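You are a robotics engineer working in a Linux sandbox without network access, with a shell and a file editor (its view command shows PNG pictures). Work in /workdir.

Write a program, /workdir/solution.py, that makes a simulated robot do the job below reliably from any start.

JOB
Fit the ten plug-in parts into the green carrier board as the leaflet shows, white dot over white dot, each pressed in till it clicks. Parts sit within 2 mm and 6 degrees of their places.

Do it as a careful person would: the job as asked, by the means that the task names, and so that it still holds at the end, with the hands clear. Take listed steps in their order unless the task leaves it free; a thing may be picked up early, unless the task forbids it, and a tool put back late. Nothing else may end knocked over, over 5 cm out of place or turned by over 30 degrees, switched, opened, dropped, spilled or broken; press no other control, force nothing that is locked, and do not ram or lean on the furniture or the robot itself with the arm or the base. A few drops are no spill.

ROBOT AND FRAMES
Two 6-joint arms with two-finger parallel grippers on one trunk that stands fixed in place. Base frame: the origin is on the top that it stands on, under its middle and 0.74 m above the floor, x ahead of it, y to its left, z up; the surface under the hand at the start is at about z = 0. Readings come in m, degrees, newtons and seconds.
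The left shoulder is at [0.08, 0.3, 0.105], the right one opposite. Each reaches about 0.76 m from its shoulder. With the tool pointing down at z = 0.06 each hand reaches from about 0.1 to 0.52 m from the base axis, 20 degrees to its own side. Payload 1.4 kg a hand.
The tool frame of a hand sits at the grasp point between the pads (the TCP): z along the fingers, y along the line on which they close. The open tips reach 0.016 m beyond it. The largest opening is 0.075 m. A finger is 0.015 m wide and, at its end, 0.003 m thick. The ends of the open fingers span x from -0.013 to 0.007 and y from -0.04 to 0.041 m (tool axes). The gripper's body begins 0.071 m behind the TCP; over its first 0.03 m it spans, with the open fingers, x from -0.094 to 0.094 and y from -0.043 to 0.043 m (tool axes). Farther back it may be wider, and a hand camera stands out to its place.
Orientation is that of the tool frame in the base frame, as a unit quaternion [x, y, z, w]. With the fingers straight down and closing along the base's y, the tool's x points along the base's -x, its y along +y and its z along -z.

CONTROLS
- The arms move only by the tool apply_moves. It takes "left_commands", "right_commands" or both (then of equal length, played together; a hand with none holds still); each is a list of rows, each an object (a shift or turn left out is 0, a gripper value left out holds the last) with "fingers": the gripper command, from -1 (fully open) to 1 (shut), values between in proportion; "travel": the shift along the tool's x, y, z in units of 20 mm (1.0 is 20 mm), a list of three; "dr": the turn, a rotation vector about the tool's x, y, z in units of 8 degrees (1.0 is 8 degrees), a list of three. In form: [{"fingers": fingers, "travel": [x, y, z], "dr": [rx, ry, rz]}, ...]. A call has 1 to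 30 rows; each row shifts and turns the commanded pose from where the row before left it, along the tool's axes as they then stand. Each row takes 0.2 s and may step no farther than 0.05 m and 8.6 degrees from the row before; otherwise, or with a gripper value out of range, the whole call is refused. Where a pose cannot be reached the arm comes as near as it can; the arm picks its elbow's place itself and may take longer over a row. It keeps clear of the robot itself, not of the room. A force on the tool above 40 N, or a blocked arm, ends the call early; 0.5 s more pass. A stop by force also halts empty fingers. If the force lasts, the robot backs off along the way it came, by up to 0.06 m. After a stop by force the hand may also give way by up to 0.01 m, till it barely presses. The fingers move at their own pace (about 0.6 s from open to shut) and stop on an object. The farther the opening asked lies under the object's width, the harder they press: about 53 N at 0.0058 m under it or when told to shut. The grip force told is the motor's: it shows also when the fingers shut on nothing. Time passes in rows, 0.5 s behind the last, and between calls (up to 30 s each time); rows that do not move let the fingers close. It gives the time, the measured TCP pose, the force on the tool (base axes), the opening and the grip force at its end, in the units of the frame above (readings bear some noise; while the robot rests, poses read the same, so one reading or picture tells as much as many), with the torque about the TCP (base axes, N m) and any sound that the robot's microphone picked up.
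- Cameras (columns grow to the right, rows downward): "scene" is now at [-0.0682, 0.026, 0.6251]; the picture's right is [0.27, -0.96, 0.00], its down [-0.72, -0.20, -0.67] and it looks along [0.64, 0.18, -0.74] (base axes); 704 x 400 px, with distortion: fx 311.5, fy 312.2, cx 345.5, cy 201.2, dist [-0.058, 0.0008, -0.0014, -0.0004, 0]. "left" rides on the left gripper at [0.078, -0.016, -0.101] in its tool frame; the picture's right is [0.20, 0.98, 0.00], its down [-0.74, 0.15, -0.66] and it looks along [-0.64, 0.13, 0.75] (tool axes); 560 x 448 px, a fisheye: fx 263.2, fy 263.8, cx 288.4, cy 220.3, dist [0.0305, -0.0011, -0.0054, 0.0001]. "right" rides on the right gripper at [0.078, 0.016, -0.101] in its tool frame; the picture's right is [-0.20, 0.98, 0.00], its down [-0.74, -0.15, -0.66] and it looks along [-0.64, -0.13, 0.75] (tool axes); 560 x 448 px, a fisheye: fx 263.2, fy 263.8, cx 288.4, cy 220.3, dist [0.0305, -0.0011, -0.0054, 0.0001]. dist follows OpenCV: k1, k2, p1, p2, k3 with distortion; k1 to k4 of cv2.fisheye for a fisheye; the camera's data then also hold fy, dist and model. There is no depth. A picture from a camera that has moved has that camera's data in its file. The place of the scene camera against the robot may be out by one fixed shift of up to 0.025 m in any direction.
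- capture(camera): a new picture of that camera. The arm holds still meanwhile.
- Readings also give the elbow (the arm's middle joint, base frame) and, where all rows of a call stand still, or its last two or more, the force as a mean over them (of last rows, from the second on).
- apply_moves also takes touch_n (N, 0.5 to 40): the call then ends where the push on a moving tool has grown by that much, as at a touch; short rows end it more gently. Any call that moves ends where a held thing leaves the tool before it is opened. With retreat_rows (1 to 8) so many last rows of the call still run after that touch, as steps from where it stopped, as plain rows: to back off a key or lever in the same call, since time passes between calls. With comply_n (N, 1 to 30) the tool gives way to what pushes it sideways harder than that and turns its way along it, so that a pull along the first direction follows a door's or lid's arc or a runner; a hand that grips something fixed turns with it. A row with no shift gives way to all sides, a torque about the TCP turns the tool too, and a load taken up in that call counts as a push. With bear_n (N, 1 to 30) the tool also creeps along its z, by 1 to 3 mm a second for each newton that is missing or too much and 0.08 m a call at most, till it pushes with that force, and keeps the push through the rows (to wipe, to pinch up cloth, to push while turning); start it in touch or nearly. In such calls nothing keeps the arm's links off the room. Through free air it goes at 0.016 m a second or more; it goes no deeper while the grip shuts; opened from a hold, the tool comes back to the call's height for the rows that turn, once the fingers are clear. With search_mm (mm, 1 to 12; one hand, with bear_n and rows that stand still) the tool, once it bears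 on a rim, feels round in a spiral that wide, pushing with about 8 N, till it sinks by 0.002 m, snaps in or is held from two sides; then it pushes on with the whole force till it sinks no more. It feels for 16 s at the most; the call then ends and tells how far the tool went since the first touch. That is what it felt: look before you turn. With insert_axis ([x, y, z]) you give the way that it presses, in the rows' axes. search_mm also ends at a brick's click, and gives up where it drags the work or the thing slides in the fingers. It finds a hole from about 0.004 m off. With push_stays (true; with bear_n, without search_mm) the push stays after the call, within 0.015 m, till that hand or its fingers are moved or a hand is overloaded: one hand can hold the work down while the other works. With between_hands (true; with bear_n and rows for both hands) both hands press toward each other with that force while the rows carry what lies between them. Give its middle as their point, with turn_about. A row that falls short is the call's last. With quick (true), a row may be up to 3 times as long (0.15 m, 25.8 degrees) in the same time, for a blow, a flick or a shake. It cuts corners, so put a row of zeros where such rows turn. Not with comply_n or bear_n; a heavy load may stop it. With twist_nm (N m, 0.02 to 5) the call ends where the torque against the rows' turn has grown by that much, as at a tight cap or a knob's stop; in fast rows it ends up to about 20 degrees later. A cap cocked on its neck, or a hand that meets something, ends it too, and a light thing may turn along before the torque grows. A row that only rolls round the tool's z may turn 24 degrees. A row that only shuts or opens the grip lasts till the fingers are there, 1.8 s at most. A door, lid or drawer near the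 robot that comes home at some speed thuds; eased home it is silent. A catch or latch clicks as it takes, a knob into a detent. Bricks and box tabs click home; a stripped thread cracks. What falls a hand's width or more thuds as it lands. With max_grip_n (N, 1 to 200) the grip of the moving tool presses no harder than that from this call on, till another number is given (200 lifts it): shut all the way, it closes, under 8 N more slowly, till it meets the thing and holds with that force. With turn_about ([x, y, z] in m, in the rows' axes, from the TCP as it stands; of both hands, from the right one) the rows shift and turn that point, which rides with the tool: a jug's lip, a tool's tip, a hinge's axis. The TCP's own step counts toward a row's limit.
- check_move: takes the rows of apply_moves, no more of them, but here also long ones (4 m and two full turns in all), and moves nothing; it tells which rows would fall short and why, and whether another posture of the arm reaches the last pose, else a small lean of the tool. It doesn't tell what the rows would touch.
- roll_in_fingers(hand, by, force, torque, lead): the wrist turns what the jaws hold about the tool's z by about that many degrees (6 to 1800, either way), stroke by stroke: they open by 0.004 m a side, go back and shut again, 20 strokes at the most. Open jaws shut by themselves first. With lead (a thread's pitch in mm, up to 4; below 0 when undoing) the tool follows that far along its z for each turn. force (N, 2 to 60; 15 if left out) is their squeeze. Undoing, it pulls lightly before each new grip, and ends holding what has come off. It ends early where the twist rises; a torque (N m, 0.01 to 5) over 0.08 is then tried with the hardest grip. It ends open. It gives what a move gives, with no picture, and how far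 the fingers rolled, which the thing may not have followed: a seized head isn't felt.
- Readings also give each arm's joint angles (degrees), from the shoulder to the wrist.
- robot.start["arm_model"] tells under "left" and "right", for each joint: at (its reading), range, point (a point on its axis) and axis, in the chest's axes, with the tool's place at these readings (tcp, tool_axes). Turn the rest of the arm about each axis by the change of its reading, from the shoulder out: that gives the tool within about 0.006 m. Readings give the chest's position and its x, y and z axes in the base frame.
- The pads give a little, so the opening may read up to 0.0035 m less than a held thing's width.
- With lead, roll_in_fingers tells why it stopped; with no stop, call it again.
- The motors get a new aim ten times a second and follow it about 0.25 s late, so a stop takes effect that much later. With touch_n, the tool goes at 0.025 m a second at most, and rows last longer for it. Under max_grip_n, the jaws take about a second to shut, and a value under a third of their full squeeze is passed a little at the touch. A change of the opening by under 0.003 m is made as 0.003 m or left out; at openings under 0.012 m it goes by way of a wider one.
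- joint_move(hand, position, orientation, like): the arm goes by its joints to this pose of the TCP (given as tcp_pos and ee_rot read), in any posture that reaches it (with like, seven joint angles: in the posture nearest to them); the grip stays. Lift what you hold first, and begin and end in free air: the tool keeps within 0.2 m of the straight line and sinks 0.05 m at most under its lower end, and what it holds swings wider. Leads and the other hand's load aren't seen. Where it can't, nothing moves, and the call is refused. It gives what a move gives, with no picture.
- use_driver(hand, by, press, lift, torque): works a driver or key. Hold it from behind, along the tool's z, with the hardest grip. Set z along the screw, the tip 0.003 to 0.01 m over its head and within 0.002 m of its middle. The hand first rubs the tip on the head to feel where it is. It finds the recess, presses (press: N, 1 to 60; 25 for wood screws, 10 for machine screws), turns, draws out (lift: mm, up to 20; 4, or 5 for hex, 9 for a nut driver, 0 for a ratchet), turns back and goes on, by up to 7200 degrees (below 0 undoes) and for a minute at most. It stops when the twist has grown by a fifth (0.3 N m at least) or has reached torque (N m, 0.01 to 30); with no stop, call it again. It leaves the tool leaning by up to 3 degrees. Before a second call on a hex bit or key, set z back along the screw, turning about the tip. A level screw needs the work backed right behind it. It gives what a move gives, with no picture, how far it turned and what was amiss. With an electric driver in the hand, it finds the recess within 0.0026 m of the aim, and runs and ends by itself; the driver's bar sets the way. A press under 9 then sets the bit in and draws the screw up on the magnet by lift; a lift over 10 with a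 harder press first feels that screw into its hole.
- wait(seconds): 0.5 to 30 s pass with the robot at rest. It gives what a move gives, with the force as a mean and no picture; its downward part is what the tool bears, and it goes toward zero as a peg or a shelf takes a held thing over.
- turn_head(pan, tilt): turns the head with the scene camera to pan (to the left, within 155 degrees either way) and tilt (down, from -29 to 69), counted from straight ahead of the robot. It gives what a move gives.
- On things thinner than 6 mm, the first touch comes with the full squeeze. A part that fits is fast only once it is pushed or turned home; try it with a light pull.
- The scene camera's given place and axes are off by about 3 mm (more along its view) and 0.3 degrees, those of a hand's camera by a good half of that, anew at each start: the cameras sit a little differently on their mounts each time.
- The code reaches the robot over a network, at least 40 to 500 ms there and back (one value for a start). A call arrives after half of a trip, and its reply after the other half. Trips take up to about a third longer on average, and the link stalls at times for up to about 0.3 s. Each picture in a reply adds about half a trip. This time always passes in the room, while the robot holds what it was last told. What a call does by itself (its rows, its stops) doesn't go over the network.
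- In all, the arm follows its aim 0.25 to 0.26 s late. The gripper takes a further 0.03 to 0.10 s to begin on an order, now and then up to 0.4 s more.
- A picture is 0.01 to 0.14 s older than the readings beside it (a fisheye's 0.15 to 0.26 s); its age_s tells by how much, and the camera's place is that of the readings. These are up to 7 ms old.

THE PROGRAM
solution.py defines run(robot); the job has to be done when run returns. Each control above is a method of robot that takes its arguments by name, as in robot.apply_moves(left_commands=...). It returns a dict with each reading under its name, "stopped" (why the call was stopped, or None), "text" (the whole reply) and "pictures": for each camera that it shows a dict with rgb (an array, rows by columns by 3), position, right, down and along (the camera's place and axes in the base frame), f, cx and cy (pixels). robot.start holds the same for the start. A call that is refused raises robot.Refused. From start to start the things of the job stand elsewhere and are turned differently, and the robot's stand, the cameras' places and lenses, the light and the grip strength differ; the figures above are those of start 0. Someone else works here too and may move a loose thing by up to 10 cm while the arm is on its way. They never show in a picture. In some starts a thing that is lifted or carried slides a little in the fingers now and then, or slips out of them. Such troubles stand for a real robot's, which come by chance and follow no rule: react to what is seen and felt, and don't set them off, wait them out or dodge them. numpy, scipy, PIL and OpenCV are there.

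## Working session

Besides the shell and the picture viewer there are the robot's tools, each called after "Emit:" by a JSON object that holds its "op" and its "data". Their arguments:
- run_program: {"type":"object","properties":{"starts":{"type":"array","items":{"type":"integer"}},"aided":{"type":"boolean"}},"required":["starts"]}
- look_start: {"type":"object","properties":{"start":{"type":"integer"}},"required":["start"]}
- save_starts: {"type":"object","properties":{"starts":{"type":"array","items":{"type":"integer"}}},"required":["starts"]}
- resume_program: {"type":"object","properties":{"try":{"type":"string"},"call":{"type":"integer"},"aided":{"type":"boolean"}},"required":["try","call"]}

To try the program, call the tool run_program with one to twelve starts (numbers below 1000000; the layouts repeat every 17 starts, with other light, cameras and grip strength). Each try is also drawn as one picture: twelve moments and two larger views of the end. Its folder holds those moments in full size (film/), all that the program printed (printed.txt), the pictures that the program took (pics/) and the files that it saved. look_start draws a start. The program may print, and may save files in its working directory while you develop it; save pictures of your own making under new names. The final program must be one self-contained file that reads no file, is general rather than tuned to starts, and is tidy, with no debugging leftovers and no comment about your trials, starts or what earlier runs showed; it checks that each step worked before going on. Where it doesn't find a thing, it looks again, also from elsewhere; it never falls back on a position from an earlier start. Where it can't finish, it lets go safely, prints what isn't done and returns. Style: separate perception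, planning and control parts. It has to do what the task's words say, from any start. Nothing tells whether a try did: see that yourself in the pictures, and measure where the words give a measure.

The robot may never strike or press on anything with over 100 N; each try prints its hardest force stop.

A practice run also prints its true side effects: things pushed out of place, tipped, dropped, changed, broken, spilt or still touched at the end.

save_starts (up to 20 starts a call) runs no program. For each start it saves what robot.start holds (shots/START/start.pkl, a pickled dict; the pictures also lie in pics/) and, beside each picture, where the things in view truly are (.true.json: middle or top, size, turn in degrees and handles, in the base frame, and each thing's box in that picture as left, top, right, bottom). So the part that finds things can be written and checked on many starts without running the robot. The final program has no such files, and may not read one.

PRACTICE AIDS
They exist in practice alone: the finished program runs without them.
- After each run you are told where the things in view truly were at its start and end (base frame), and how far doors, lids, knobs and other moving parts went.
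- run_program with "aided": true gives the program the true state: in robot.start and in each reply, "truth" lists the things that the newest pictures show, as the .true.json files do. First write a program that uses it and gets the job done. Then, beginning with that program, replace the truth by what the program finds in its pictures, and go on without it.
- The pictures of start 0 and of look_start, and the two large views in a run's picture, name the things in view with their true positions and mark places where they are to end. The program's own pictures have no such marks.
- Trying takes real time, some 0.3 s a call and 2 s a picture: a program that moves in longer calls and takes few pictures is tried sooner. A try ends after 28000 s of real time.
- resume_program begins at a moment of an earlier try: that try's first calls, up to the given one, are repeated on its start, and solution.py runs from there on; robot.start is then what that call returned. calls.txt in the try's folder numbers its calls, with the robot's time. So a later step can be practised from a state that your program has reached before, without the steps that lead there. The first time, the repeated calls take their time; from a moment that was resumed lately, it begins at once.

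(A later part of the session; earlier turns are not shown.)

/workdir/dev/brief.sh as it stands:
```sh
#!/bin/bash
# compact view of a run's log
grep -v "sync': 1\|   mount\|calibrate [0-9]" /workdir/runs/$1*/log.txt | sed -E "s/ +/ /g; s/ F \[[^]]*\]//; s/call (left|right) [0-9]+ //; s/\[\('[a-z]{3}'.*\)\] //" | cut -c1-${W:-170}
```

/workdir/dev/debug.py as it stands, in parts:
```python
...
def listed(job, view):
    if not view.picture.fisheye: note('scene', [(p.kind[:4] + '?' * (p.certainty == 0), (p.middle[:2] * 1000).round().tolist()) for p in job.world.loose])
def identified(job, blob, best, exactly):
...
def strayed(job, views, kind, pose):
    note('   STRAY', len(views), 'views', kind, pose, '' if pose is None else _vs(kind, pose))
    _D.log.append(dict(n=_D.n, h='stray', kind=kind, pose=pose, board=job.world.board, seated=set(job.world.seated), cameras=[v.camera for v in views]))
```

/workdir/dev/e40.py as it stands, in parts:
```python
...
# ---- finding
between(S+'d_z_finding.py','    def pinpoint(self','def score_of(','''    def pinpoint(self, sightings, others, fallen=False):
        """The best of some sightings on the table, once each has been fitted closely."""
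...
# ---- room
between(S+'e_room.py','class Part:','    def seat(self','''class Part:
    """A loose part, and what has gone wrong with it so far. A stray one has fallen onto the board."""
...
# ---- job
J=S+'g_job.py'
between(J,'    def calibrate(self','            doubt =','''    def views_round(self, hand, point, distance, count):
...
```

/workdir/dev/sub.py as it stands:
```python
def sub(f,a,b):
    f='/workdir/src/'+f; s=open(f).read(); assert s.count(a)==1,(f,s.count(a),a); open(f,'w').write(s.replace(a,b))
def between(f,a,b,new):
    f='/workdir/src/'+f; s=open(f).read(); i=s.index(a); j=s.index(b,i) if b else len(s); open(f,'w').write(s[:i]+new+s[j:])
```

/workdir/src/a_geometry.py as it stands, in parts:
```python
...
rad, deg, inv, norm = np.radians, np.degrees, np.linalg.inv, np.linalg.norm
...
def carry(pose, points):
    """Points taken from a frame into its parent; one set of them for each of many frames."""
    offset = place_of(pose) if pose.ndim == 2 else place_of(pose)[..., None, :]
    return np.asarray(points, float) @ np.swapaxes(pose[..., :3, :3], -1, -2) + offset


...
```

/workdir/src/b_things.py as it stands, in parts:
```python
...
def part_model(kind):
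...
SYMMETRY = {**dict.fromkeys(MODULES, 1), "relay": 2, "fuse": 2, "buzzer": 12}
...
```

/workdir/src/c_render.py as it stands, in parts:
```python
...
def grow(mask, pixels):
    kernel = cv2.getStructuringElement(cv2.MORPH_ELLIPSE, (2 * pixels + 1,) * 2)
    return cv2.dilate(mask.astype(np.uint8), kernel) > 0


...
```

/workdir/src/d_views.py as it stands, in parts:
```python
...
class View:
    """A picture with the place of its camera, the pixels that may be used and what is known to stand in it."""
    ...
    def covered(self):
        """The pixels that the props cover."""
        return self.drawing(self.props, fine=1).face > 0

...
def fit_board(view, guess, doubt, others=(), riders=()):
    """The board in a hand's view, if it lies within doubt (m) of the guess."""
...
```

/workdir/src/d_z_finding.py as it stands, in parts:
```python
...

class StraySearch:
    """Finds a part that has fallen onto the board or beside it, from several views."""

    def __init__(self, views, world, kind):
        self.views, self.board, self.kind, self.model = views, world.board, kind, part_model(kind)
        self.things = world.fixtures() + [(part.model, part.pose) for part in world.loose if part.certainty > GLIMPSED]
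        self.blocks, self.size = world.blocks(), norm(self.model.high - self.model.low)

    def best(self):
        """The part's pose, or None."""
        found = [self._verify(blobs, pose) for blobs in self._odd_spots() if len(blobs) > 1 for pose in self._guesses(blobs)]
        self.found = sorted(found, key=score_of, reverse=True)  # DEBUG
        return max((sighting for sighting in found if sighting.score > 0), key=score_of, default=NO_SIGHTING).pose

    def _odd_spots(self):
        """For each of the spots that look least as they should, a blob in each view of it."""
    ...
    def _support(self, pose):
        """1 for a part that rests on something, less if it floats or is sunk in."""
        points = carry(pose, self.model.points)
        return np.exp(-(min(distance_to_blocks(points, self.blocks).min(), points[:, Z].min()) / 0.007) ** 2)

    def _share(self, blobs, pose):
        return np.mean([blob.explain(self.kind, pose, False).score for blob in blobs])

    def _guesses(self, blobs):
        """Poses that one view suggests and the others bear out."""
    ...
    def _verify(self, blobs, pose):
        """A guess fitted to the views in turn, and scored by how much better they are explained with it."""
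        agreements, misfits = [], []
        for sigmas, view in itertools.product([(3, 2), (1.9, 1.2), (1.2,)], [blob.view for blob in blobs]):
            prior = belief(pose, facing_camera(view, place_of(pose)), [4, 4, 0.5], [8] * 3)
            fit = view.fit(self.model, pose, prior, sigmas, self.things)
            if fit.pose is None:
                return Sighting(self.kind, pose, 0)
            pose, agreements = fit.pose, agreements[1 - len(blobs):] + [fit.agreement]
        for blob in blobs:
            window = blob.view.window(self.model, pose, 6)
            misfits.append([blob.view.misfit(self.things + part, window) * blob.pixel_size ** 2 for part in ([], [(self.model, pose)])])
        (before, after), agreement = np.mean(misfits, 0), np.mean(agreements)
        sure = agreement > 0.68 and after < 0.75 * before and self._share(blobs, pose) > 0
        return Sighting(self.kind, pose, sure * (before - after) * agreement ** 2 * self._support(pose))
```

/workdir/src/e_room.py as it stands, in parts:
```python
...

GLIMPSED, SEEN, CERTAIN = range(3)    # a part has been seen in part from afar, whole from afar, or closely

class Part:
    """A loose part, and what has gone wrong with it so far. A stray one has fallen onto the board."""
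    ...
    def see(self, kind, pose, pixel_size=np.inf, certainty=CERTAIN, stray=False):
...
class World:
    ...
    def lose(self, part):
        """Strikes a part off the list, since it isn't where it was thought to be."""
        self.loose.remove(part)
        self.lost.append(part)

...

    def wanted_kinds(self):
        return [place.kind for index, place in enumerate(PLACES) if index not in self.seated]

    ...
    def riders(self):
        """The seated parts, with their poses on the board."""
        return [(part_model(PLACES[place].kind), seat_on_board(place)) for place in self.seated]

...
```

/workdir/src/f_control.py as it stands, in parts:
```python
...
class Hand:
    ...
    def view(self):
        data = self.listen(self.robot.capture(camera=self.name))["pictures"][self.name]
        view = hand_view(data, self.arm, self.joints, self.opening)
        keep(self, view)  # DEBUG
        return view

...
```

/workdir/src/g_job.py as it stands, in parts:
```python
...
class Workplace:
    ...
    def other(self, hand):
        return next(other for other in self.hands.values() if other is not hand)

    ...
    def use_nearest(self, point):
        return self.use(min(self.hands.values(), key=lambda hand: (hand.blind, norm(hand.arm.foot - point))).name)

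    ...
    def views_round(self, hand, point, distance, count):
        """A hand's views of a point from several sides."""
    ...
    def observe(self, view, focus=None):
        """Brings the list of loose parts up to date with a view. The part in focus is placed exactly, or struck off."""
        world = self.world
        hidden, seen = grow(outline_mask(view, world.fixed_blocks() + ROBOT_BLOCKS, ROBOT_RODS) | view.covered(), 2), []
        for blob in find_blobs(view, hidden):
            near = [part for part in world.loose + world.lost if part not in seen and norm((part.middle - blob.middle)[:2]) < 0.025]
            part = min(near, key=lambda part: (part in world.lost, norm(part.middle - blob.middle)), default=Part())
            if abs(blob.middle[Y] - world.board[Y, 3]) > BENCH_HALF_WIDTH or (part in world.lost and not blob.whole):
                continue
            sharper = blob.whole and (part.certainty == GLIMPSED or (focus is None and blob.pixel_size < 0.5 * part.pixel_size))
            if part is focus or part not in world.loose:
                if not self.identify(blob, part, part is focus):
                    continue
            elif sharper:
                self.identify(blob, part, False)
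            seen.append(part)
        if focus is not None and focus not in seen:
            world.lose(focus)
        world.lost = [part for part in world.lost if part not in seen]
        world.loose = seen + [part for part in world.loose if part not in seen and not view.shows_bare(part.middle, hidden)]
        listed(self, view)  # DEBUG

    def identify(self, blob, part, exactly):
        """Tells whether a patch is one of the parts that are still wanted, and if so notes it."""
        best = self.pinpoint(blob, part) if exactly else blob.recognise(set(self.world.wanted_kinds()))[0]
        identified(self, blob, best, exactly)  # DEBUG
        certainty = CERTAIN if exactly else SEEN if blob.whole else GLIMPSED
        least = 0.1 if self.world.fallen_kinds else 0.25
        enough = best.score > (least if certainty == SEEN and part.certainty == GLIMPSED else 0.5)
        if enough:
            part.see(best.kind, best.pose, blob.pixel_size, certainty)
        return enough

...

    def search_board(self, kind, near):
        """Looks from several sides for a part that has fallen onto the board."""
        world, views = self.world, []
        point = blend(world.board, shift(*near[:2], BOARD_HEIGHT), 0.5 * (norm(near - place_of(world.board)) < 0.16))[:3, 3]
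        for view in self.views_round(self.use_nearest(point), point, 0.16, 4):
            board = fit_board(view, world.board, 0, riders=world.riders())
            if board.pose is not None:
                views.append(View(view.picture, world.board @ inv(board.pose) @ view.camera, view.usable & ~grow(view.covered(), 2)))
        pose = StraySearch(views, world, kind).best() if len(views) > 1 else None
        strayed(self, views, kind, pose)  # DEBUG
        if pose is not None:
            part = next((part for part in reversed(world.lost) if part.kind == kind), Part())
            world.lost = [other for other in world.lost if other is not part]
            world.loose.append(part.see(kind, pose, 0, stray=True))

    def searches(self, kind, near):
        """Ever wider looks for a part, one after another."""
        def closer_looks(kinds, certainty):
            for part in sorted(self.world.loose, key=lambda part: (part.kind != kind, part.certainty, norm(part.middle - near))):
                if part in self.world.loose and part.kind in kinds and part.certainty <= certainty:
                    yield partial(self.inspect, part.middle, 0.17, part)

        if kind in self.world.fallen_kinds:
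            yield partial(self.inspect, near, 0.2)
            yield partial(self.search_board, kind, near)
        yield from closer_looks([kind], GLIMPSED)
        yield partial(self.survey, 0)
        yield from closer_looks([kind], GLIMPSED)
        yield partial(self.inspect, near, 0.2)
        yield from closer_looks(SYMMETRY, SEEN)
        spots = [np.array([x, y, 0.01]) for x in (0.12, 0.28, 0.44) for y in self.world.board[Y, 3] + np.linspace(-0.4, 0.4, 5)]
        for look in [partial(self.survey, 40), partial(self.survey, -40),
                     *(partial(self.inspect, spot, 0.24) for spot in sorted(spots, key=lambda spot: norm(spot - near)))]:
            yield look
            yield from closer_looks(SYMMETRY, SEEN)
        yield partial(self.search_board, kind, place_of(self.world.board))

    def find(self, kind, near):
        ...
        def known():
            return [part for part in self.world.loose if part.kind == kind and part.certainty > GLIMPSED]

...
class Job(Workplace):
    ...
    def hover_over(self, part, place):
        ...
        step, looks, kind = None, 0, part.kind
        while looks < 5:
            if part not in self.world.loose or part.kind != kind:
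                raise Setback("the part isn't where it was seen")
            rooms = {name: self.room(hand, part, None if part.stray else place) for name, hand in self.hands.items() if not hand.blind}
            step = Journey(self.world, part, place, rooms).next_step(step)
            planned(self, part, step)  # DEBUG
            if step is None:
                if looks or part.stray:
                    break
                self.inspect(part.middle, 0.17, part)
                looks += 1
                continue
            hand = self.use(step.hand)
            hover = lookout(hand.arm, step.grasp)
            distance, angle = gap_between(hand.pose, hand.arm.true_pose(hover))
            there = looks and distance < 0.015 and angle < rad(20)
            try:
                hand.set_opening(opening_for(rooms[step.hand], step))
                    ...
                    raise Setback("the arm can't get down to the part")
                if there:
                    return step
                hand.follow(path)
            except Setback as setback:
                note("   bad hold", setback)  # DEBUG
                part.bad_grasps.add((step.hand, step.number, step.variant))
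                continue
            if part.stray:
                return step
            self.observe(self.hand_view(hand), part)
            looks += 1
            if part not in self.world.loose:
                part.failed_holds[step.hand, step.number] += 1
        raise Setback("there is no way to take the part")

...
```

```bash
cd /workdir && for d in runs/032_*; do echo "== $d"; grep -h "DROPPED\|STRAY\|SETBACK\|FELL\|no plan\|bad hold\|width\|wide" $d/log.txt | grep -v "on purpose" | sed -E "s/ +/ /g" | cut -c1-170; done
```

```text
== runs/032_start13
[46 103s] DROPPED driver board ([0.406, 0.4, 0.011], 0)
[49 106s] FELL [361.1 248.9 81.7] y55.5
[377 603s] DROPPED radio socket ([0.315, 0.08, 0.034], 0)
[380 606s] FELL [314.7 78.9 54. ] y-90.1
[397 650s] STRAY 3 views radio [313.4 80.1 24.2] y-89.3 | vs truth [-2. 0. -0.] yaw 1 tilt 1/0
[476 783s] DROPPED buzzer table ([0.386, -0.144, 0.009], 0)
[479 786s] FELL [ 383.8 -142.3 73.5] y65.1
[602 985s] SETBACK the part isn't where it was seen
== runs/032_start15
[169 329s] DROPPED driver board ([0.361, 0.062, 0.028], 0)
[172 332s] FELL [295.4 92.9 77. ] y-142.0
[188 372s] STRAY 4 views driver [ 222.7 -119.9 5.3] y90.6 | vs truth [-139. -182. -12.] yaw -179 tilt 6/0
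[199 427s] width 0.00
[202 430s] FELL [ 222.7 -119.9 5.3] y90.6
[202 430s] SETBACK the fingers haven't closed on the part as planned
[217 466s] STRAY 4 views driver [315.5 139.8 21.9] y-67.8 | vs truth [ -5. -11. 8.] yaw -175 tilt 108/112
[229 515s] width 0.00
[232 518s] FELL [315.5 139.8 21.9] y-67.8
[232 518s] SETBACK the fingers haven't closed on the part as planned
[249 561s] STRAY 4 views driver [330.1 132.8 14.8] y111.1 | vs truth [-1. -1. 1.] yaw -179 tilt 106/112
[277 628s] no plan
[277 628s] SETBACK there is no way to take the part
[277 628s] no plan
[277 628s] SETBACK there is no way to take the part
[277 628s] no plan
[277 628s] SETBACK there is no way to take the part
[277 628s] no plan
[277 628s] SETBACK there is no way to take the part
[277 628s] no plan
[277 628s] SETBACK there is no way to take the part
[277 628s] no plan
[277 628s] SETBACK there is no way to take the part
[277 628s] no plan
[277 628s] SETBACK there is no way to take the part
[277 628s] no plan
[277 628s] SETBACK there is no way to take the part
[277 628s] no plan
[277 628s] SETBACK there is no way to take the part
[277 628s] no plan
[277 628s] SETBACK there is no way to take the part
[277 628s] no plan
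[277 628s] SETBACK there is no way to take the part
[277 628s] no plan
[277 628s] SETBACK there is no way to take the part
[307 696s] SETBACK the part isn't where it was seen
[473 969s] DROPPED sensor board ([0.283, 0.003, 0.027], 0)
[476 972s] FELL [282.1 8.9 81.5] y11.8
[501 1042s] STRAY 4 views sensor [283.6 3. 18.7] y-52.5 | vs truth [ 0. -0. 1.] yaw -1 tilt 1/0
[619 1245s] DROPPED buzzer table ([0.166, -0.049, 0.009], 0)
[622 1248s] FELL [168.5 -50.1 75.8] y-136.3
[723 1417s] SETBACK the part isn't where it was seen
== runs/032_start2
[45 103s] DROPPED driver board ([0.422, 0.436, 0.012], 121)
[48 106s] FELL [391.9 399.6 76.1] y80.2
[53 114s] SETBACK the part isn't where it was seen
[69 155s] STRAY 4 views driver [419.9 443.5 20.5] y-175.0 | vs truth [-2. -2. 4.] yaw 91 tilt 116/121
[255 428s] DROPPED processor socket ([0.319, 0.363, 0.025], 0)
[258 431s] FELL [318.3 347. 52.6] y-89.8
[273 469s] STRAY 4 views processor [319.9 361.6 17.5] y-115.1 | vs truth [ 0. -1. -1.] yaw -0 tilt 5/0
[335 583s] wide 16.80
[425 688s] DROPPED buzzer board ([0.185, 0.305, 0.009], 0)
[428 690s] FELL [243.7 306.5 83.9] y1.7
[446 738s] STRAY 4 views buzzer None 
== runs/032_start4
[45 104s] DROPPED driver socket ([0.364, 0.159, 0.034], 0)
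[48 107s] FELL [363.5 159.9 51.9] y-89.7
[66 154s] STRAY 4 views driver [363. 158.7 23.9] y-89.2 | vs truth [-1. -0. 0.] yaw 1 tilt 2/0
[277 534s] DROPPED regulator table ([0.088, 0.038, 0.01], 0)
[280 536s] FELL [95.7 39.7 80.2] y5.4
[376 695s] DROPPED processor board ([0.266, -0.009, 0.025], 180)
[379 698s] FELL [279.6 22.3 87.5] y-152.1
[395 741s] STRAY 4 views processor [265.8 -8.4 32.2] y154.3 | vs truth [-0. 1. 0.] yaw 145 tilt 179/180
[639 1192s] SETBACK the fingers don't get down to the part
== runs/032_start7
[73 181s] DROPPED driver board ([0.347, 0.134, 0.011], 0)
[76 185s] FELL [371.5 89.1 78.5] y13.1
[150 279s] SETBACK the part isn't where it was seen
[446 690s] DROPPED radio board ([0.297, -0.021, 0.026], 126)
[449 693s] FELL [302.4 -63.4 89.3] y-131.8
[466 736s] STRAY 4 views radio [286.2 -22.6 31.7] y-79.9 | vs truth [-3. -0. -0.] yaw 180 tilt 127/126
[565 936s] DROPPED buzzer table ([0.272, -0.247, 0.009], 0)
[568 938s] FELL [ 271.1 -245.7 76.2] y-175.1
== runs/032_start8
[47 108s] DROPPED driver table ([0.26, 0.568, 0.011], 0)
[50 111s] FELL [267.8 568.4 70.5] y-36.0
[66 148s] STRAY 4 views driver [418.3 314.3 2. ] y31.6 | vs truth [-3. 1. 1.] yaw 1 tilt 1/0
[169 304s] SETBACK the part isn't where it was seen
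[240 395s] DROPPED driver socket ([0.357, 0.267, 0.034], 0)
[243 398s] FELL [357.1 268. 52.6] y-89.7
[260 443s] STRAY 4 views driver [356.5 268.3 24.7] y-88.1 | vs truth [-1. 1. 1.] yaw 1 tilt 1/0
[614 1006s] DROPPED fuse board ([0.341, 0.354, 0.028], 127)
[617 1009s] FELL [333.3 296.8 84.4] y-151.8
[634 1050s] STRAY 4 views fuse [347.2 354.4 33.8] y-85.9 | vs truth [-1. -0. -1.] yaw 178 tilt 131/127
```

```bash
cd /workdir/dev && W=230 bash brief.sh 032_start15 | awk -F'[][ ]' '$2>=169 && $2<=335' | grep -v "socket b\|LANDED\|no plan\|no way\|=====" | head -90
```

```text
[169 329s] DROPPED driver board ([0.361, 0.062, 0.028], 0)
[169 329s] trouble: dropped on purpose
[172 332s] FELL [295.4 92.9 77. ] y-142.0
[172 332s] SETBACK dropped on purpose
[176 341s] seen fuse 0.15 [319.3 148.1 0. ] y105.0 whole | vs truth [-143. -84. 5.] yaw 129 tilt 0/90
[176 341s] seen regulator 0.86 [340.6 314.2 0. ] y-135.0 whole | vs truth [ 1. -1. -0.] yaw 2 tilt 0/0
[176 341s] seen relay 0.94 [ 444.8 -100.1 9. ] y-15.0 whole | vs truth [-1. 2. 0.] yaw 8 tilt 90/90
[188 372s] STRAY 4 views driver [ 222.7 -119.9 5.3] y90.6 | vs truth [-139. -182. -12.] yaw -179 tilt 6/0
[188 372s] plan right 0.0 w 15.20 pitch 6 cant 3 [120. -80. 0.] y120.0 up [0. 0. 1.]
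[199 427s] width 0.00
[199 427s] trouble: the fingers haven't closed on the part as planned
[202 430s] FELL [ 222.7 -119.9 5.3] y90.6
[202 430s] SETBACK the fingers haven't closed on the part as planned
[204 433s] seen buzzer 0.94 [194.5 -52.6 0. ] y0.0 whole | vs truth [ 0. 0. -0.] yaw -2 tilt 0/0
[204 433s] seen processor 0.50 [ 222.1 -142.4 0. ] y75.0 whole | vs truth [ 0. -0. 0.] yaw -9 tilt 0/0
[217 466s] STRAY 4 views driver [315.5 139.8 21.9] y-67.8 | vs truth [ -5. -11. 8.] yaw -175 tilt 108/112
[217 466s] plan left 19.0 w 28.00 pitch 49 cant -13 [240. 160. 0.] y-30.0 up [0. 0. 1.]
[229 515s] width 0.00
[229 515s] trouble: the fingers haven't closed on the part as planned
[232 518s] FELL [315.5 139.8 21.9] y-67.8
[232 518s] SETBACK the fingers haven't closed on the part as planned
[236 527s] seen sensor 0.87 [475. 12.6 0. ] y-30.0 whole | vs truth [ 0. -0. 0.] yaw -1 tilt 0/0
[249 561s] STRAY 4 views driver [330.1 132.8 14.8] y111.1 | vs truth [-1. -1. 1.] yaw -179 tilt 106/112
[249 561s] plan left 1.0 w 15.20 pitch 0 cant 0 final
[253 594s] seen exactly driver 0.79 [178.5 191.9 -0. ] y120.6 whole | vs truth [ 1. -0. -1.] yaw -0 tilt 0/0
[253 594s] plan left 1.0 w 15.20 pitch 0 cant 0 final
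[258 599s] grasped w 13.80 N 58.20 off [ 0.1 -0.7 -0.1 -0.2 -0.2 0.1]
[260 601s] in hand p 0.70 [-0.3 -0.1 -0.1] | vs truth [-1. 0. 0.] yaw -0 tilt 0/1
[270 620s] {'bear_n': 12} [360.7 15.1 50.7] w 13.80 
[272 623s] {'bear_n': 20} [360.7 15.4 45.9] w 13.80 heard: snap
[277 628s] plan left 7.0 w 22.00 pitch 0 cant 0 [120. -80. 0.] y-150.0 up [0. 0. 1.]
[282 648s] seen exactly regulator 0.85 [339.5 315.4 0. ] y-137.0 whole | vs truth [-0. 0. -0.] yaw -0 tilt 0/0
[282 648s] plan left 7.0 w 22.00 pitch 0 cant 0 [120. -80. 0.] y-150.0 up [0. 0. 1.]
[287 654s] grasped w 20.80 N 58.10 off [ 1.2 0.1 -0.5 0.3 0.2 -0.2]
[289 656s] in hand p 0.75 [ 0.2 -0.2 0.1] | vs truth [ 0. -0. 0.] yaw -0 tilt 0/0
[293 665s] in hand same (0.94, 0, 0) | vs truth [-2. -1. 1.] yaw -1 tilt 0/0
[298 670s] plan right 7.0 w 22.00 pitch 0 cant 0 final
[307 696s] seen processor 0.29 [ 6. 35.9 0. ] y-120.0 | vs truth [-216. 178. 0.] yaw 156 tilt 0/0
[307 696s] seen regulator 0.86 [105.8 11.3 -0. ] y-135.0 whole | vs truth [-1. 2. -0.] yaw 4 tilt 0/0
[307 696s] SETBACK the part isn't where it was seen
[307 696s] plan left 11.0 w 22.00 pitch -18 cant 0 [160. 80. 0.] y-150.0 up [0. 0. 1.]
[316 723s] seen exactly regulator 0.86 [105.6 9.5 0. ] y-138.7 whole | vs truth [-1. 1. -0.] yaw 0 tilt 0/0
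[316 723s] plan left 11.0 w 22.00 pitch -18 cant 0 [160. 80. 0.] y-150.0 up [0. 0. 1.]
[323 731s] grasped w 20.80 N 57.90 off [ 0.1 2. 0.5 -0.4 0.1 0.1]
[325 732s] in hand p 0.66 [-0. -0. -0.] | vs truth [-2. 0. -0.] yaw -0 tilt 0/0
[328 737s] in hand same (0.91, 0, 0) | vs truth [-1. 0. -0.] yaw -0 tilt 0/0
[333 743s] plan right 7.0 w 22.00 pitch 0 cant 0 final
```

```bash
cd /workdir/dev && W=230 bash brief.sh 032_start4 | awk -F'[][ ]' '$2>=615 && $2<=680' | grep -v "socket b\|LANDED\|no plan\|no way\|=====" | head -40; grep -n "scene" ../runs/032_start15/log.txt | head -4
```

```text
[616 1153s] {'bear_n': 20} [270.2 32.8 42.6] w 16.20 heard: snap
[621 1157s] plan left 13.0 w 24.00 pitch 0 cant 0 [440. 187.5 9. ] y180.0 up [0. 1. 0.]
[630 1182s] seen exactly relay 0.92 [444.6 91.6 9. ] y-44.3 whole | vs truth [-0. -0. 0.] yaw -0 tilt 90/90
[630 1182s] plan left 13.0 w 24.00 pitch 0 cant 0 [440. 187.5 9. ] y180.0 up [0. 1. 0.]
[636 1190s] trouble: the fingers don't get down to the part
[639 1192s] SETBACK the fingers don't get down to the part
[639 1192s] plan left 12.0 w 24.00 pitch 0 cant 0 [440. 187.5 9. ] y180.0 up [0. 1. 0.]
[645 1206s] seen exactly relay 0.93 [444.4 92.2 9. ] y-44.1 whole | vs truth [-0. 0. 0.] yaw -0 tilt 90/90
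[645 1206s] plan left 12.0 w 24.00 pitch 0 cant 0 [440. 187.5 9. ] y180.0 up [0. 1. 0.]
[652 1214s] grasped w 22.90 N 53.80 off [-0.5 -1.5 0.3 0.4 -0.1 0.2]
[654 1216s] in hand p 0.82 [-0.9 0.1 -0.5] | vs truth [-1. 1. 0.] yaw 0 tilt 90/90
[659 1236s] in hand same (0.67, 0, 0) | vs truth [-1. 0. -1.] yaw 0 tilt 90/90
[664 1241s] plan left 18.0 w 24.00 pitch -36 cant 0 [440. 200. 0.] y0.0 up [0. 0. 1.]
[669 1248s] seen exactly relay 0.79 [440.8 187.7 9. ] y179.4 whole | vs truth [-1. 1. 0.] yaw -1 tilt 90/90
[669 1248s] plan left 18.0 w 24.00 pitch -36 cant 0 [441. 200.2 0. ] y0.0 up [0. 0. 1.]
[674 1254s] grasped w 23.20 N 53.80 off [-0.8 0.6 -0.3 -0.2 3.2 -0.2]
[676 1255s] in hand p 0.90 [ 0.9 -0. 0.5] | vs truth [-2. 0. 0.] yaw -1 tilt 90/90
[680 1267s] in hand same (0.74, 0, 0) | vs truth [-1. -0. -1.] yaw 0 tilt 6/7
15:[27 73s] scene [('fuse', [464.0, 235.0]), ('sens', [477.0, 14.0]), ('regu', [343.0, 318.0]), ('driv', [377.0, 155.0]), ('rela', [442.0, -110.0]), ('driv', [417.0, -223.0]), ('driv', [179.0, 197.0]), ('radi', [173.0, 18.0]), ('proc?', [220.0, -137.0]), ('buzz', [193.0, -48.0]), ('regu?', [143.0, -331.0])]
16:[27 73s] scene [('sens', [477.0, 14.0]), ('fuse', [464.0, 235.0]), ('rela', [442.0, -110.0]), ('driv', [417.0, -223.0]), ('driv', [377.0, 155.0]), ('regu', [343.0, 318.0]), ('proc?', [220.0, -137.0]), ('buzz', [193.0, -48.0]), ('driv', [179.0, 197.0]), ('radi', [173.0, 18.0])]
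```

```bash
cd /workdir/dev && cat > e43.py <<'EOF'
from sub import *
J='g_job.py'
between(J,'    def search_board(self','        spots = [np.array','''    def search_board(self, kind, near):
        """Looks from several sides for a part that has fallen onto the board, and again round the spot that it seems to be at."""
        world = self.world
        point = carry(world.board, np.clip(carry(inv(world.board), near), (-0.1, -0.07, 0), (0.1, 0.07, 0)))
        for _ in range(3):
            views = [placed_by_board(view, world) for view in self.views_round(self.use_nearest(point), point, 0.16, 4)]
            pose = StraySearch([view for view in views if view], world, kind).best()
            strayed(self, [view for view in views if view], kind, pose)  # DEBUG
            if pose is None:
                return
            aimed_at, point = point, carry(pose, part_model(kind).middle)
            if norm((point - aimed_at)[:2]) < 0.035:
                return world.add_stray(kind, pose)

    def searches(self, kind, near):
        """Ever wider looks for a part, one after another."""
        def closer_looks(kinds, certainty):
            for part in sorted(self.world.loose, key=lambda part: (part.kind != kind, part.certainty, norm(part.middle - near))):
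                if part in self.world.loose and part.kind in kinds and (part.certainty <= certainty or part.doubtful):
                    yield partial(self.inspect, part.middle, 0.17, part)

        if kind in self.world.fallen_kinds:
            yield partial(self.inspect, near, 0.2)
            yield from closer_looks(SYMMETRY, GLIMPSED)
            yield partial(self.search_board, kind, near)
        yield from closer_looks([kind], GLIMPSED)
        yield partial(self.survey, 0)
        yield from closer_looks([kind], GLIMPSED)
        yield partial(self.inspect, near, 0.2)
        yield from closer_looks(SYMMETRY, SEEN)
'''.replace("(part.certainty <= certainty or part.doubtful)","part.certainty <= certainty"))
between(J,'        certainty = CERTAIN if exactly','        if enough:','''        unclear = not blob.whole or best.score < (0.48 if blob.view.picture.fisheye else 0.25)
        certainty = CERTAIN if exactly else GLIMPSED if unclear else SEEN
        enough = best.score > (0.1 if blob.whole and not exactly and part.certainty == GLIMPSED else 0.5)
''')
sub('e_room.py','''    def wanted_kinds(''','''    def add_stray(self, kind, pose):
        """Notes a part that has been found on the board, in place of whatever was thought to be there."""
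        part = next((part for part in reversed(self.lost) if part.kind == kind), Part()).see(kind, pose, 0, stray=True)
        self.lost = [other for other in self.lost if other is not part]
        self.loose = [other for other in self.loose if norm(other.middle - part.middle) > 0.015] + [part]

    def wanted_kinds(''')
sub('e_room.py',"# a part has been seen in part from afar, whole from afar, or closely","# a part has been seen in part or unclearly, whole, or closely")
F='d_z_finding.py'
sub(F,'class StraySearch:','''def placed_by_board(view, world):
    """A hand's view with its camera placed by the board in it and the fingers masked; None if the board isn't seen."""
    board = fit_board(view, world.board, 0, riders=world.riders())
    if board.pose is not None:
        return View(view.picture, world.board @ inv(board.pose) @ view.camera, view.usable & ~grow(view.covered(), 2))
    return None


class StraySearch:''')
sub(F,'''        found = [self._verify(blobs, pose) for blobs in self._odd_spots() if len(blobs) > 1 for pose in self._guesses(blobs)]
''','''        spots = [blobs for blobs in self._odd_spots() if len(blobs) > 1] if len(self.views) > 1 else []
        found = [self._verify(blobs, pose) for blobs in spots for pose in self._guesses(blobs)]
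''')
sub(F,"sure = agreement > 0.68 and after < 0.75 * before and self._share(blobs, pose) > 0","sure = agreement > 0.68 and after < 0.75 * before and self._share(blobs, pose) > 0 and self._support(pose) > 0.3")
sub(J,'''                if looks or part.stray:
                    break
''','''                if part.stray:
                    self.world.lose(part)
                if looks or part.stray:
                    break
''')
EOF
python e43.py; grep -h "seen [a-z]* 0\.[0-4]" ../runs/03[12]*/log.txt | sed -E "s/ +/ /g" | cut -c1-140 | head -50
```

```text
[508 912s] seen relay 0.21 [ 1.2 -21.2 9. ] y30.0 | vs truth [-115. -113. -4.] yaw 60 tilt 90/0
[240 467s] seen processor 0.30 [ 7.3 35. 0. ] y-105.0 | vs truth [-215. 177. 0.] yaw 171 tilt 0/0
[296 559s] seen processor 0.37 [ 8.6 -31.8 0. ] y105.0 | vs truth [-114. -111. 0.] yaw 135 tilt 0/0
[477 822s] seen relay 0.30 [-1.3 50.7 9. ] y180.0 | vs truth [-162. 145. -4.] yaw -29 tilt 90/0
[335 680s] seen relay 0.48 [ 84.7 434.9 9. ] y-120.0 | vs truth [-83. 414. 0.] yaw 138 tilt 90/90
[436 789s] seen relay 0.31 [ 5.6 33.8 9. ] y-165.0 | vs truth [-164. 87. -4.] yaw -14 tilt 90/0
[280 428s] seen fuse 0.30 [176.6 210.1 0. ] y15.0 whole | vs truth [4. 3. 5.] yaw -21 tilt 0/90
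[176 341s] seen fuse 0.15 [319.3 148.1 0. ] y105.0 whole | vs truth [-143. -84. 5.] yaw 129 tilt 0/90
[307 696s] seen processor 0.29 [ 6. 35.9 0. ] y-120.0 | vs truth [-216. 178. 0.] yaw 156 tilt 0/0
[403 861s] seen processor 0.35 [ 8.2 -30.8 0. ] y-75.0 | vs truth [-114. -110. 0.] yaw -45 tilt 0/0
[835 1610s] seen driver 0.33 [ 29.1 -59.5 -0. ] y75.0 | vs truth [ -94. -183. -1.] yaw -76 tilt 0/0
[32 88s] seen driver 0.46 [146. 443.7 -0. ] y150.0 whole | vs truth [-145. -11. -1.] yaw 48 tilt 0/0
[150 279s] seen sensor 0.45 [ 446.8 -198.8 0. ] y120.0 | vs truth [ -25. -465. 0.] yaw 26 tilt 0/0
[219 392s] seen processor 0.34 [133.1 367.9 0. ] y30.0 | vs truth [-306. 551. 0.] yaw 94 tilt 0/0
```

```bash
cd /workdir/dev && cat > e44.py <<'EOF'
from sub import *
J='g_job.py'
sub('e_room.py',"GLIMPSED, SEEN, CERTAIN = range(3)    # a part has been seen in part or unclearly, whole, or closely",
 "GLIMPSED, UNCLEAR, SEEN, CERTAIN = range(4)    # a part has been seen in part, whole, well enough to tell what it is, or closely")
between(J,'        unclear = not blob.whole','        if enough:','''        clear = best.score > (0.48 if blob.view.picture.fisheye else 0.25)
        certainty = CERTAIN if exactly else GLIMPSED if not blob.whole else SEEN if clear else UNCLEAR
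        enough = best.score > (0.1 if blob.whole and not exactly and part.certainty < SEEN else 0.5)
''')
sub(J,"(part.certainty == GLIMPSED or (focus","(part.certainty < SEEN or (focus")
sub(J,"closer_looks(SYMMETRY, GLIMPSED)","closer_looks(SYMMETRY, UNCLEAR)")
s=open('/workdir/src/'+J).read().replace("closer_looks([kind], GLIMPSED)","closer_looks([kind], UNCLEAR)"); open('/workdir/src/'+J,'w').write(s)
sub(J,"part.kind == kind and part.certainty > GLIMPSED]","part.kind == kind and part.certainty >= SEEN]")
sub('d_z_finding.py',"for part in world.loose if part.certainty > GLIMPSED]","for part in world.loose if part.certainty >= SEEN]")
EOF
python e44.py; sed -i "s/'?' \* (p.certainty == 0)/'?' * max(2 - p.certainty, 0)/" debug.py; sed -i 's/^_SEED, _COUNT, _D.most = .*/_SEED, _COUNT, _D.most = 1, 4, 1800/' x_drops2.py; cd .. && python build.py dev dev/x_drops2.py
```

```text
2513 lines
```

Emit:
{"op": "run_program", "data": {"starts": [0,1,3,5,6,9,10,11], "aided": true}}

```text
start 0: the program ran to its end; ended at 3687 s after 1625 calls; force stops 0; side effects: none; picture: runs/033_start0/film.png
truly, at the start (base frame, m): motor driver module middle [0.454, 0.183, 0.011], turned 81.0 degrees; motor driver module middle [0.312, 0.427, 0.011], turned -140.0 degrees; motor driver module middle [0.205, -0.064, 0.011], turned 59.0 degrees; regulator module middle [0.136, 0.222, 0.01], turned 90.0 degrees; processor module middle [0.298, 0.009, 0.007], turned 168.0 degrees; motion sensor module middle [0.09, 0.462, 0.009], turned 8.0 degrees; radio module middle [0.188, 0.226, 0.01], turned -91.0 degrees; power relay middle [0.156, 0.295, 0.009], turned 177.0 degrees; fuse cartridge middle [0.359, 0.343, 0.005], turned 67.0 degrees; round buzzer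 middle [0.46, 0.044, 0.009], turned -158.0 degrees; leaflet middle [0.599, 0.219, 0.133], turned -93.0 degrees
truly, at the end (base frame, m): motor driver module middle [0.361, 0.262, 0.028], turned -90.0 degrees; motor driver module middle [0.361, 0.216, 0.028], turned -90.0 degrees; motor driver module middle [0.361, 0.17, 0.028], turned -90.0 degrees; regulator module middle [0.361, 0.121, 0.028], turned -90.0 degrees; processor module middle [0.315, 0.248, 0.025], turned -90.0 degrees; motion sensor module middle [0.315, 0.182, 0.027], turned -90.0 degrees; radio module middle [0.315, 0.126, 0.028], turned -90.0 degrees; power relay middle [0.271, 0.248, 0.03], turned 90.0 degrees; fuse cartridge middle [0.271, 0.19, 0.028], turned -90.0 degrees; round buzzer middle [0.271, 0.132, 0.026], turned -66.0 degrees
All ten parts are fitted.
{'SETBACK': 7, ' miss ': 6, '40 N': 2, 'DROPPED': 4}
real 2073 waiting 1055 cpu 592 MB 419 calls 1625 sim 3687.0

start 1: the program ran to its end; ended at 3508 s after 1673 calls; force stops 1, the hardest at 40 N; side effects: none; picture: runs/033_start1/film.png
truly, at the start (base frame, m): motor driver module middle [0.328, 0.174, 0.011], turned 88.0 degrees; motor driver module middle [0.148, 0.246, 0.011], turned -128.0 degrees; motor driver module middle [0.281, -0.234, 0.011], turned -136.0 degrees; regulator module middle [0.08, -0.028, 0.01], turned -45.0 degrees; processor module middle [0.342, -0.29, 0.007], turned 20.0 degrees; motion sensor module middle [0.375, -0.139, 0.009], turned -56.0 degrees; radio module middle [0.413, -0.021, 0.01], turned 116.0 degrees; power relay middle [0.364, -0.206, 0.009], turned 20.0 degrees; fuse cartridge middle [0.397, 0.037, 0.005], turned 106.0 degrees; round buzzer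 middle [0.203, -0.193, 0.009], turned -145.0 degrees; leaflet middle [0.551, 0.002, 0.133], turned -88.0 degrees
truly, at the end (base frame, m): motor driver module middle [0.311, 0.062, 0.028], turned -90.0 degrees; motor driver module middle [0.311, -0.03, 0.028], turned -90.0 degrees; motor driver module middle [0.311, 0.016, 0.028], turned -90.0 degrees; regulator module middle [0.311, -0.079, 0.028], turned -90.0 degrees; processor module middle [0.265, 0.048, 0.025], turned -90.0 degrees; motion sensor module middle [0.265, -0.018, 0.027], turned -90.0 degrees; radio module middle [0.265, -0.074, 0.028], turned -91.0 degrees; power relay middle [0.221, 0.048, 0.03], turned 90.0 degrees; fuse cartridge middle [0.221, -0.01, 0.028], turned 89.0 degrees; round buzzer middle [0.221, -0.068, 0.026], turned 122.0 degrees
All ten parts are fitted.
{'SETBACK': 25, ' miss ': 9, '40 N': 4, 'DROPPED': 4}
real 1881 waiting 1007 cpu 501 MB 406 calls 1673 sim 3507.8

start 3: the program ran to its end; ended at 2709 s after 1178 calls; force stops 1, the hardest at 40 N; side effects: none; picture: runs/033_start3/film.png
truly, at the start (base frame, m): motor driver module middle [0.421, 0.38, 0.011], turned -156.0 degrees; motor driver module middle [0.119, 0.133, 0.011], turned 112.0 degrees; motor driver module middle [0.416, -0.091, 0.011], turned 100.0 degrees; regulator module middle [0.299, 0.334, 0.01], turned -69.0 degrees; processor module middle [0.121, -0.133, 0.007], turned 94.0 degrees; motion sensor module middle [0.159, 0.214, 0.009], turned 79.0 degrees; radio module middle [0.35, 0.266, 0.01], turned 77.0 degrees; power relay middle [0.168, 0.054, 0.009], turned 115.0 degrees; round buzzer middle [0.204, -0.061, 0.009], turned 90.0 degrees; leaflet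 middle [0.612, 0.07, 0.133], turned -90.0 degrees
truly, at the end (base frame, m): motor driver module middle [0.361, 0.162, 0.028], turned -90.0 degrees; motor driver module middle [0.361, 0.07, 0.028], turned -90.0 degrees; motor driver module middle [0.361, 0.116, 0.028], turned -90.0 degrees; regulator module middle [0.361, 0.021, 0.028], turned -90.0 degrees; processor module middle [0.315, 0.148, 0.025], turned -90.0 degrees; motion sensor module middle [0.315, 0.082, 0.027], turned -90.0 degrees; radio module middle [0.315, 0.026, 0.028], turned -90.0 degrees; power relay middle [0.271, 0.148, 0.03], turned 90.0 degrees; fuse cartridge middle [0.271, 0.09, 0.028], turned -90.0 degrees; round buzzer middle [0.271, 0.032, 0.026], turned 150.0 degrees
All ten parts are fitted.
{'SETBACK': 5, ' miss ': 3, '40 N': 2, 'DROPPED': 4}
real 1520 waiting 785 cpu 382 MB 417 calls 1178 sim 2708.9

start 5: the program ran to its end; ended at 2142 s after 971 calls; force stops 0; side effects: none; picture: runs/033_start5/film.png
truly, at the start (base frame, m): motor driver module middle [0.445, 0.041, 0.011], turned 91.0 degrees; motor driver module middle [0.514, 0.354, 0.011], turned 39.0 degrees; motor driver module middle [0.447, -0.179, 0.011], turned -94.0 degrees; regulator module middle [0.467, 0.16, 0.01], turned -159.0 degrees; processor module middle [0.131, -0.074, 0.007], turned -33.0 degrees; motion sensor module middle [0.162, 0.102, 0.009], turned -27.0 degrees; radio module middle [0.452, 0.098, 0.01], turned -148.0 degrees; power relay middle [0.272, -0.238, 0.009], turned 60.0 degrees; fuse cartridge middle [0.143, 0.059, 0.005], turned -27.0 degrees; round buzzer middle [0.204, -0.112, 0.009], turned -62.0 degrees; leaflet middle [0.611, 0.09,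 0.133], turned -90.0 degrees
truly, at the end (base frame, m): motor driver module middle [0.361, 0.162, 0.028], turned -90.0 degrees; motor driver module middle [0.361, 0.116, 0.028], turned -90.0 degrees; motor driver module middle [0.361, 0.07, 0.028], turned -90.0 degrees; regulator module middle [0.361, 0.021, 0.028], turned -90.0 degrees; processor module middle [0.315, 0.148, 0.025], turned -90.0 degrees; motion sensor module middle [0.315, 0.082, 0.027], turned -90.0 degrees; radio module middle [0.315, 0.026, 0.028], turned -90.0 degrees; power relay middle [0.271, 0.148, 0.03], turned -90.0 degrees; fuse cartridge middle [0.271, 0.09, 0.028], turned -90.0 degrees; round buzzer middle [0.271, 0.032, 0.026], turned 149.0 degrees
All ten parts are fitted.
{'SETBACK': 4, ' miss ': 5, 'DROPPED': 4}
real 1147 waiting 668 cpu 205 MB 404 calls 971 sim 2142.0

start 6: the program ran to its end; ended at 2687 s after 1196 calls; force stops 0; side effects: none; picture: runs/033_start6/film.png
truly, at the start (base frame, m): motor driver module middle [0.129, -0.169, 0.011], turned -113.0 degrees; motor driver module middle [0.385, 0.164, 0.011], turned -126.0 degrees; motor driver module middle [0.198, -0.15, 0.011], turned -30.0 degrees; regulator module middle [0.125, 0.209, 0.01], turned 67.0 degrees; processor module middle [0.171, -0.015, 0.007], turned -165.0 degrees; motion sensor module middle [0.264, 0.21, 0.009], turned 171.0 degrees; radio module middle [0.477, -0.104, 0.01], turned 108.0 degrees; power relay middle [0.236, -0.28, 0.009], turned 17.0 degrees; fuse cartridge middle [0.143, 0.124, 0.005], turned 72.0 degrees; round buzzer middle [0.221, -0.22, 0.009], turned 50.0 degrees; leaflet middle [0.617, -0.009, 0.133], turned -90.0 degrees
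truly, at the end (base frame, m): motor driver module middle [0.361, -0.03, 0.028], turned -90.0 degrees; motor driver module middle [0.361, 0.062, 0.028], turned -90.0 degrees; motor driver module middle [0.361, 0.016, 0.028], turned -90.0 degrees; regulator module middle [0.361, -0.079, 0.028], turned -90.0 degrees; processor module middle [0.315, 0.048, 0.025], turned -90.0 degrees; motion sensor module middle [0.315, -0.018, 0.027], turned -90.0 degrees; radio module middle [0.315, -0.074, 0.028], turned -90.0 degrees; power relay middle [0.271, 0.048, 0.03], turned -91.0 degrees; fuse cartridge middle [0.271, -0.01, 0.028], turned -90.0 degrees; round buzzer middle [0.271, -0.068, 0.026], turned 23.0 degrees
All ten parts are fitted.
{'SETBACK': 5, 'DROPPED': 4}
real 1693 waiting 798 cpu 496 MB 417 calls 1196 sim 2687.3

start 9: the program ran to its end; ended at 1931 s after 977 calls; force stops 0; side effects: none; picture: runs/033_start9/film.png
truly, at the start (base frame, m): motor driver module middle [0.221, -0.091, 0.011], turned -28.0 degrees; motor driver module middle [0.359, 0.269, 0.011], turned 36.0 degrees; motor driver module middle [0.387, -0.085, 0.011], turned 87.0 degrees; regulator module middle [0.446, 0.12, 0.01], turned 133.0 degrees; processor module middle [0.172, 0.069, 0.007], turned -127.0 degrees; motion sensor module middle [0.438, 0.254, 0.009], turned -14.0 degrees; radio module middle [0.198, -0.161, 0.01], turned 27.0 degrees; power relay middle [0.283, -0.137, 0.009], turned -93.0 degrees; fuse cartridge middle [0.451, 0.196, 0.005], turned 95.0 degrees; round buzzer middle [0.389, -0.151, 0.009], turned 37.0 degrees; leaflet middle [0.611, 0.09, 0.133], turned -90.0 degrees
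truly, at the end (base frame, m): motor driver module middle [0.361, 0.07, 0.028], turned -90.0 degrees; motor driver module middle [0.361, 0.162, 0.028], turned -90.0 degrees; motor driver module middle [0.361, 0.116, 0.028], turned -90.0 degrees; regulator module middle [0.361, 0.021, 0.028], turned -90.0 degrees; processor module middle [0.315, 0.148, 0.025], turned -90.0 degrees; motion sensor module middle [0.315, 0.082, 0.027], turned -90.0 degrees; radio module middle [0.315, 0.026, 0.028], turned -90.0 degrees; power relay middle [0.271, 0.148, 0.03], turned -90.0 degrees; fuse cartridge middle [0.271, 0.09, 0.028], turned 90.0 degrees; round buzzer middle [0.271, 0.032, 0.026], turned -54.0 degrees
All ten parts are fitted.
{'SETBACK': 5, ' miss ': 8, '40 N': 1, 'DROPPED': 4}
real 1277 waiting 618 cpu 301 MB 404 calls 977 sim 1930.8

start 10: the program ran to its end; ended at 2187 s after 991 calls; force stops 0; side effects: none; picture: runs/033_start10/film.png
truly, at the start (base frame, m): motor driver module middle [0.181, 0.077, 0.011], turned -55.0 degrees; motor driver module middle [0.303, 0.172, 0.011], turned -66.0 degrees; motor driver module middle [0.45, -0.176, 0.011], turned 142.0 degrees; regulator module middle [0.37, 0.18, 0.01], turned -175.0 degrees; processor module middle [0.299, -0.372, 0.007], turned -59.0 degrees; motion sensor module middle [0.438, -0.031, 0.009], turned -177.0 degrees; radio module middle [0.297, -0.206, 0.01], turned -143.0 degrees; power relay middle [0.379, -0.225, 0.009], turned -36.0 degrees; fuse cartridge middle [0.076, 0.141, 0.005], turned 16.0 degrees; round buzzer middle [0.096, -0.025, 0.009], turned -5.0 degrees; leaflet middle [0.608, 0.029, 0.133], turned -91.0 degrees
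truly, at the end (base frame, m): motor driver module middle [0.361, 0.016, 0.028], turned -90.0 degrees; motor driver module middle [0.361, 0.062, 0.028], turned -90.0 degrees; motor driver module middle [0.361, -0.03, 0.028], turned -90.0 degrees; regulator module middle [0.361, -0.079, 0.028], turned -90.0 degrees; processor module middle [0.315, 0.048, 0.025], turned -90.0 degrees; motion sensor module middle [0.315, -0.018, 0.027], turned -90.0 degrees; radio module middle [0.315, -0.074, 0.028], turned -90.0 degrees; power relay middle [0.271, 0.048, 0.03], turned 89.0 degrees; fuse cartridge middle [0.271, -0.01, 0.028], turned -90.0 degrees; round buzzer middle [0.271, -0.068, 0.026], turned 84.0 degrees
All ten parts are fitted.
{'SETBACK': 6, ' miss ': 2, 'DROPPED': 4}
real 1180 waiting 650 cpu 236 MB 404 calls 991 sim 2187.3

start 11: the program ran to its end; ended at 1646 s after 948 calls; force stops 0; side effects: none; picture: runs/033_start11/film.png
truly, at the start (base frame, m): motor driver module middle [0.16, 0.248, 0.011], turned 167.0 degrees; motor driver module middle [0.359, -0.07, 0.011], turned 149.0 degrees; regulator module middle [0.106, 0.19, 0.01], turned -162.0 degrees; processor module middle [0.274, -0.131, 0.007], turned 21.0 degrees; motion sensor module middle [0.258, 0.297, 0.009], turned -131.0 degrees; radio module middle [0.135, -0.16, 0.01], turned 26.0 degrees; power relay middle [0.368, 0.274, 0.009], turned -78.0 degrees; fuse cartridge middle [0.4, 0.342, 0.005], turned -34.0 degrees; round buzzer middle [0.353, -0.167, 0.009], turned -136.0 degrees; leaflet middle [0.529, 0.057, 0.133], turned -95.0 degrees
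truly, at the end (base frame, m): motor driver module middle [0.311, 0.162, 0.028], turned -90.0 degrees; motor driver module middle [0.311, 0.07, 0.028], turned -90.0 degrees; motor driver module middle [0.311, 0.116, 0.028], turned -90.0 degrees; regulator module middle [0.311, 0.021, 0.028], turned -90.0 degrees; processor module middle [0.265, 0.148, 0.025], turned -90.0 degrees; motion sensor module middle [0.265, 0.082, 0.027], turned -90.0 degrees; radio module middle [0.265, 0.026, 0.028], turned -90.0 degrees; power relay middle [0.221, 0.148, 0.03], turned -90.0 degrees; fuse cartridge middle [0.221, 0.09, 0.028], turned -90.0 degrees; round buzzer middle [0.221, 0.032, 0.026], turned -166.0 degrees
All ten parts are fitted.
{'SETBACK': 5, ' miss ': 4, '40 N': 1, 'DROPPED': 4}
real 1025 waiting 570 cpu 186 MB 412 calls 948 sim 1646.0
```

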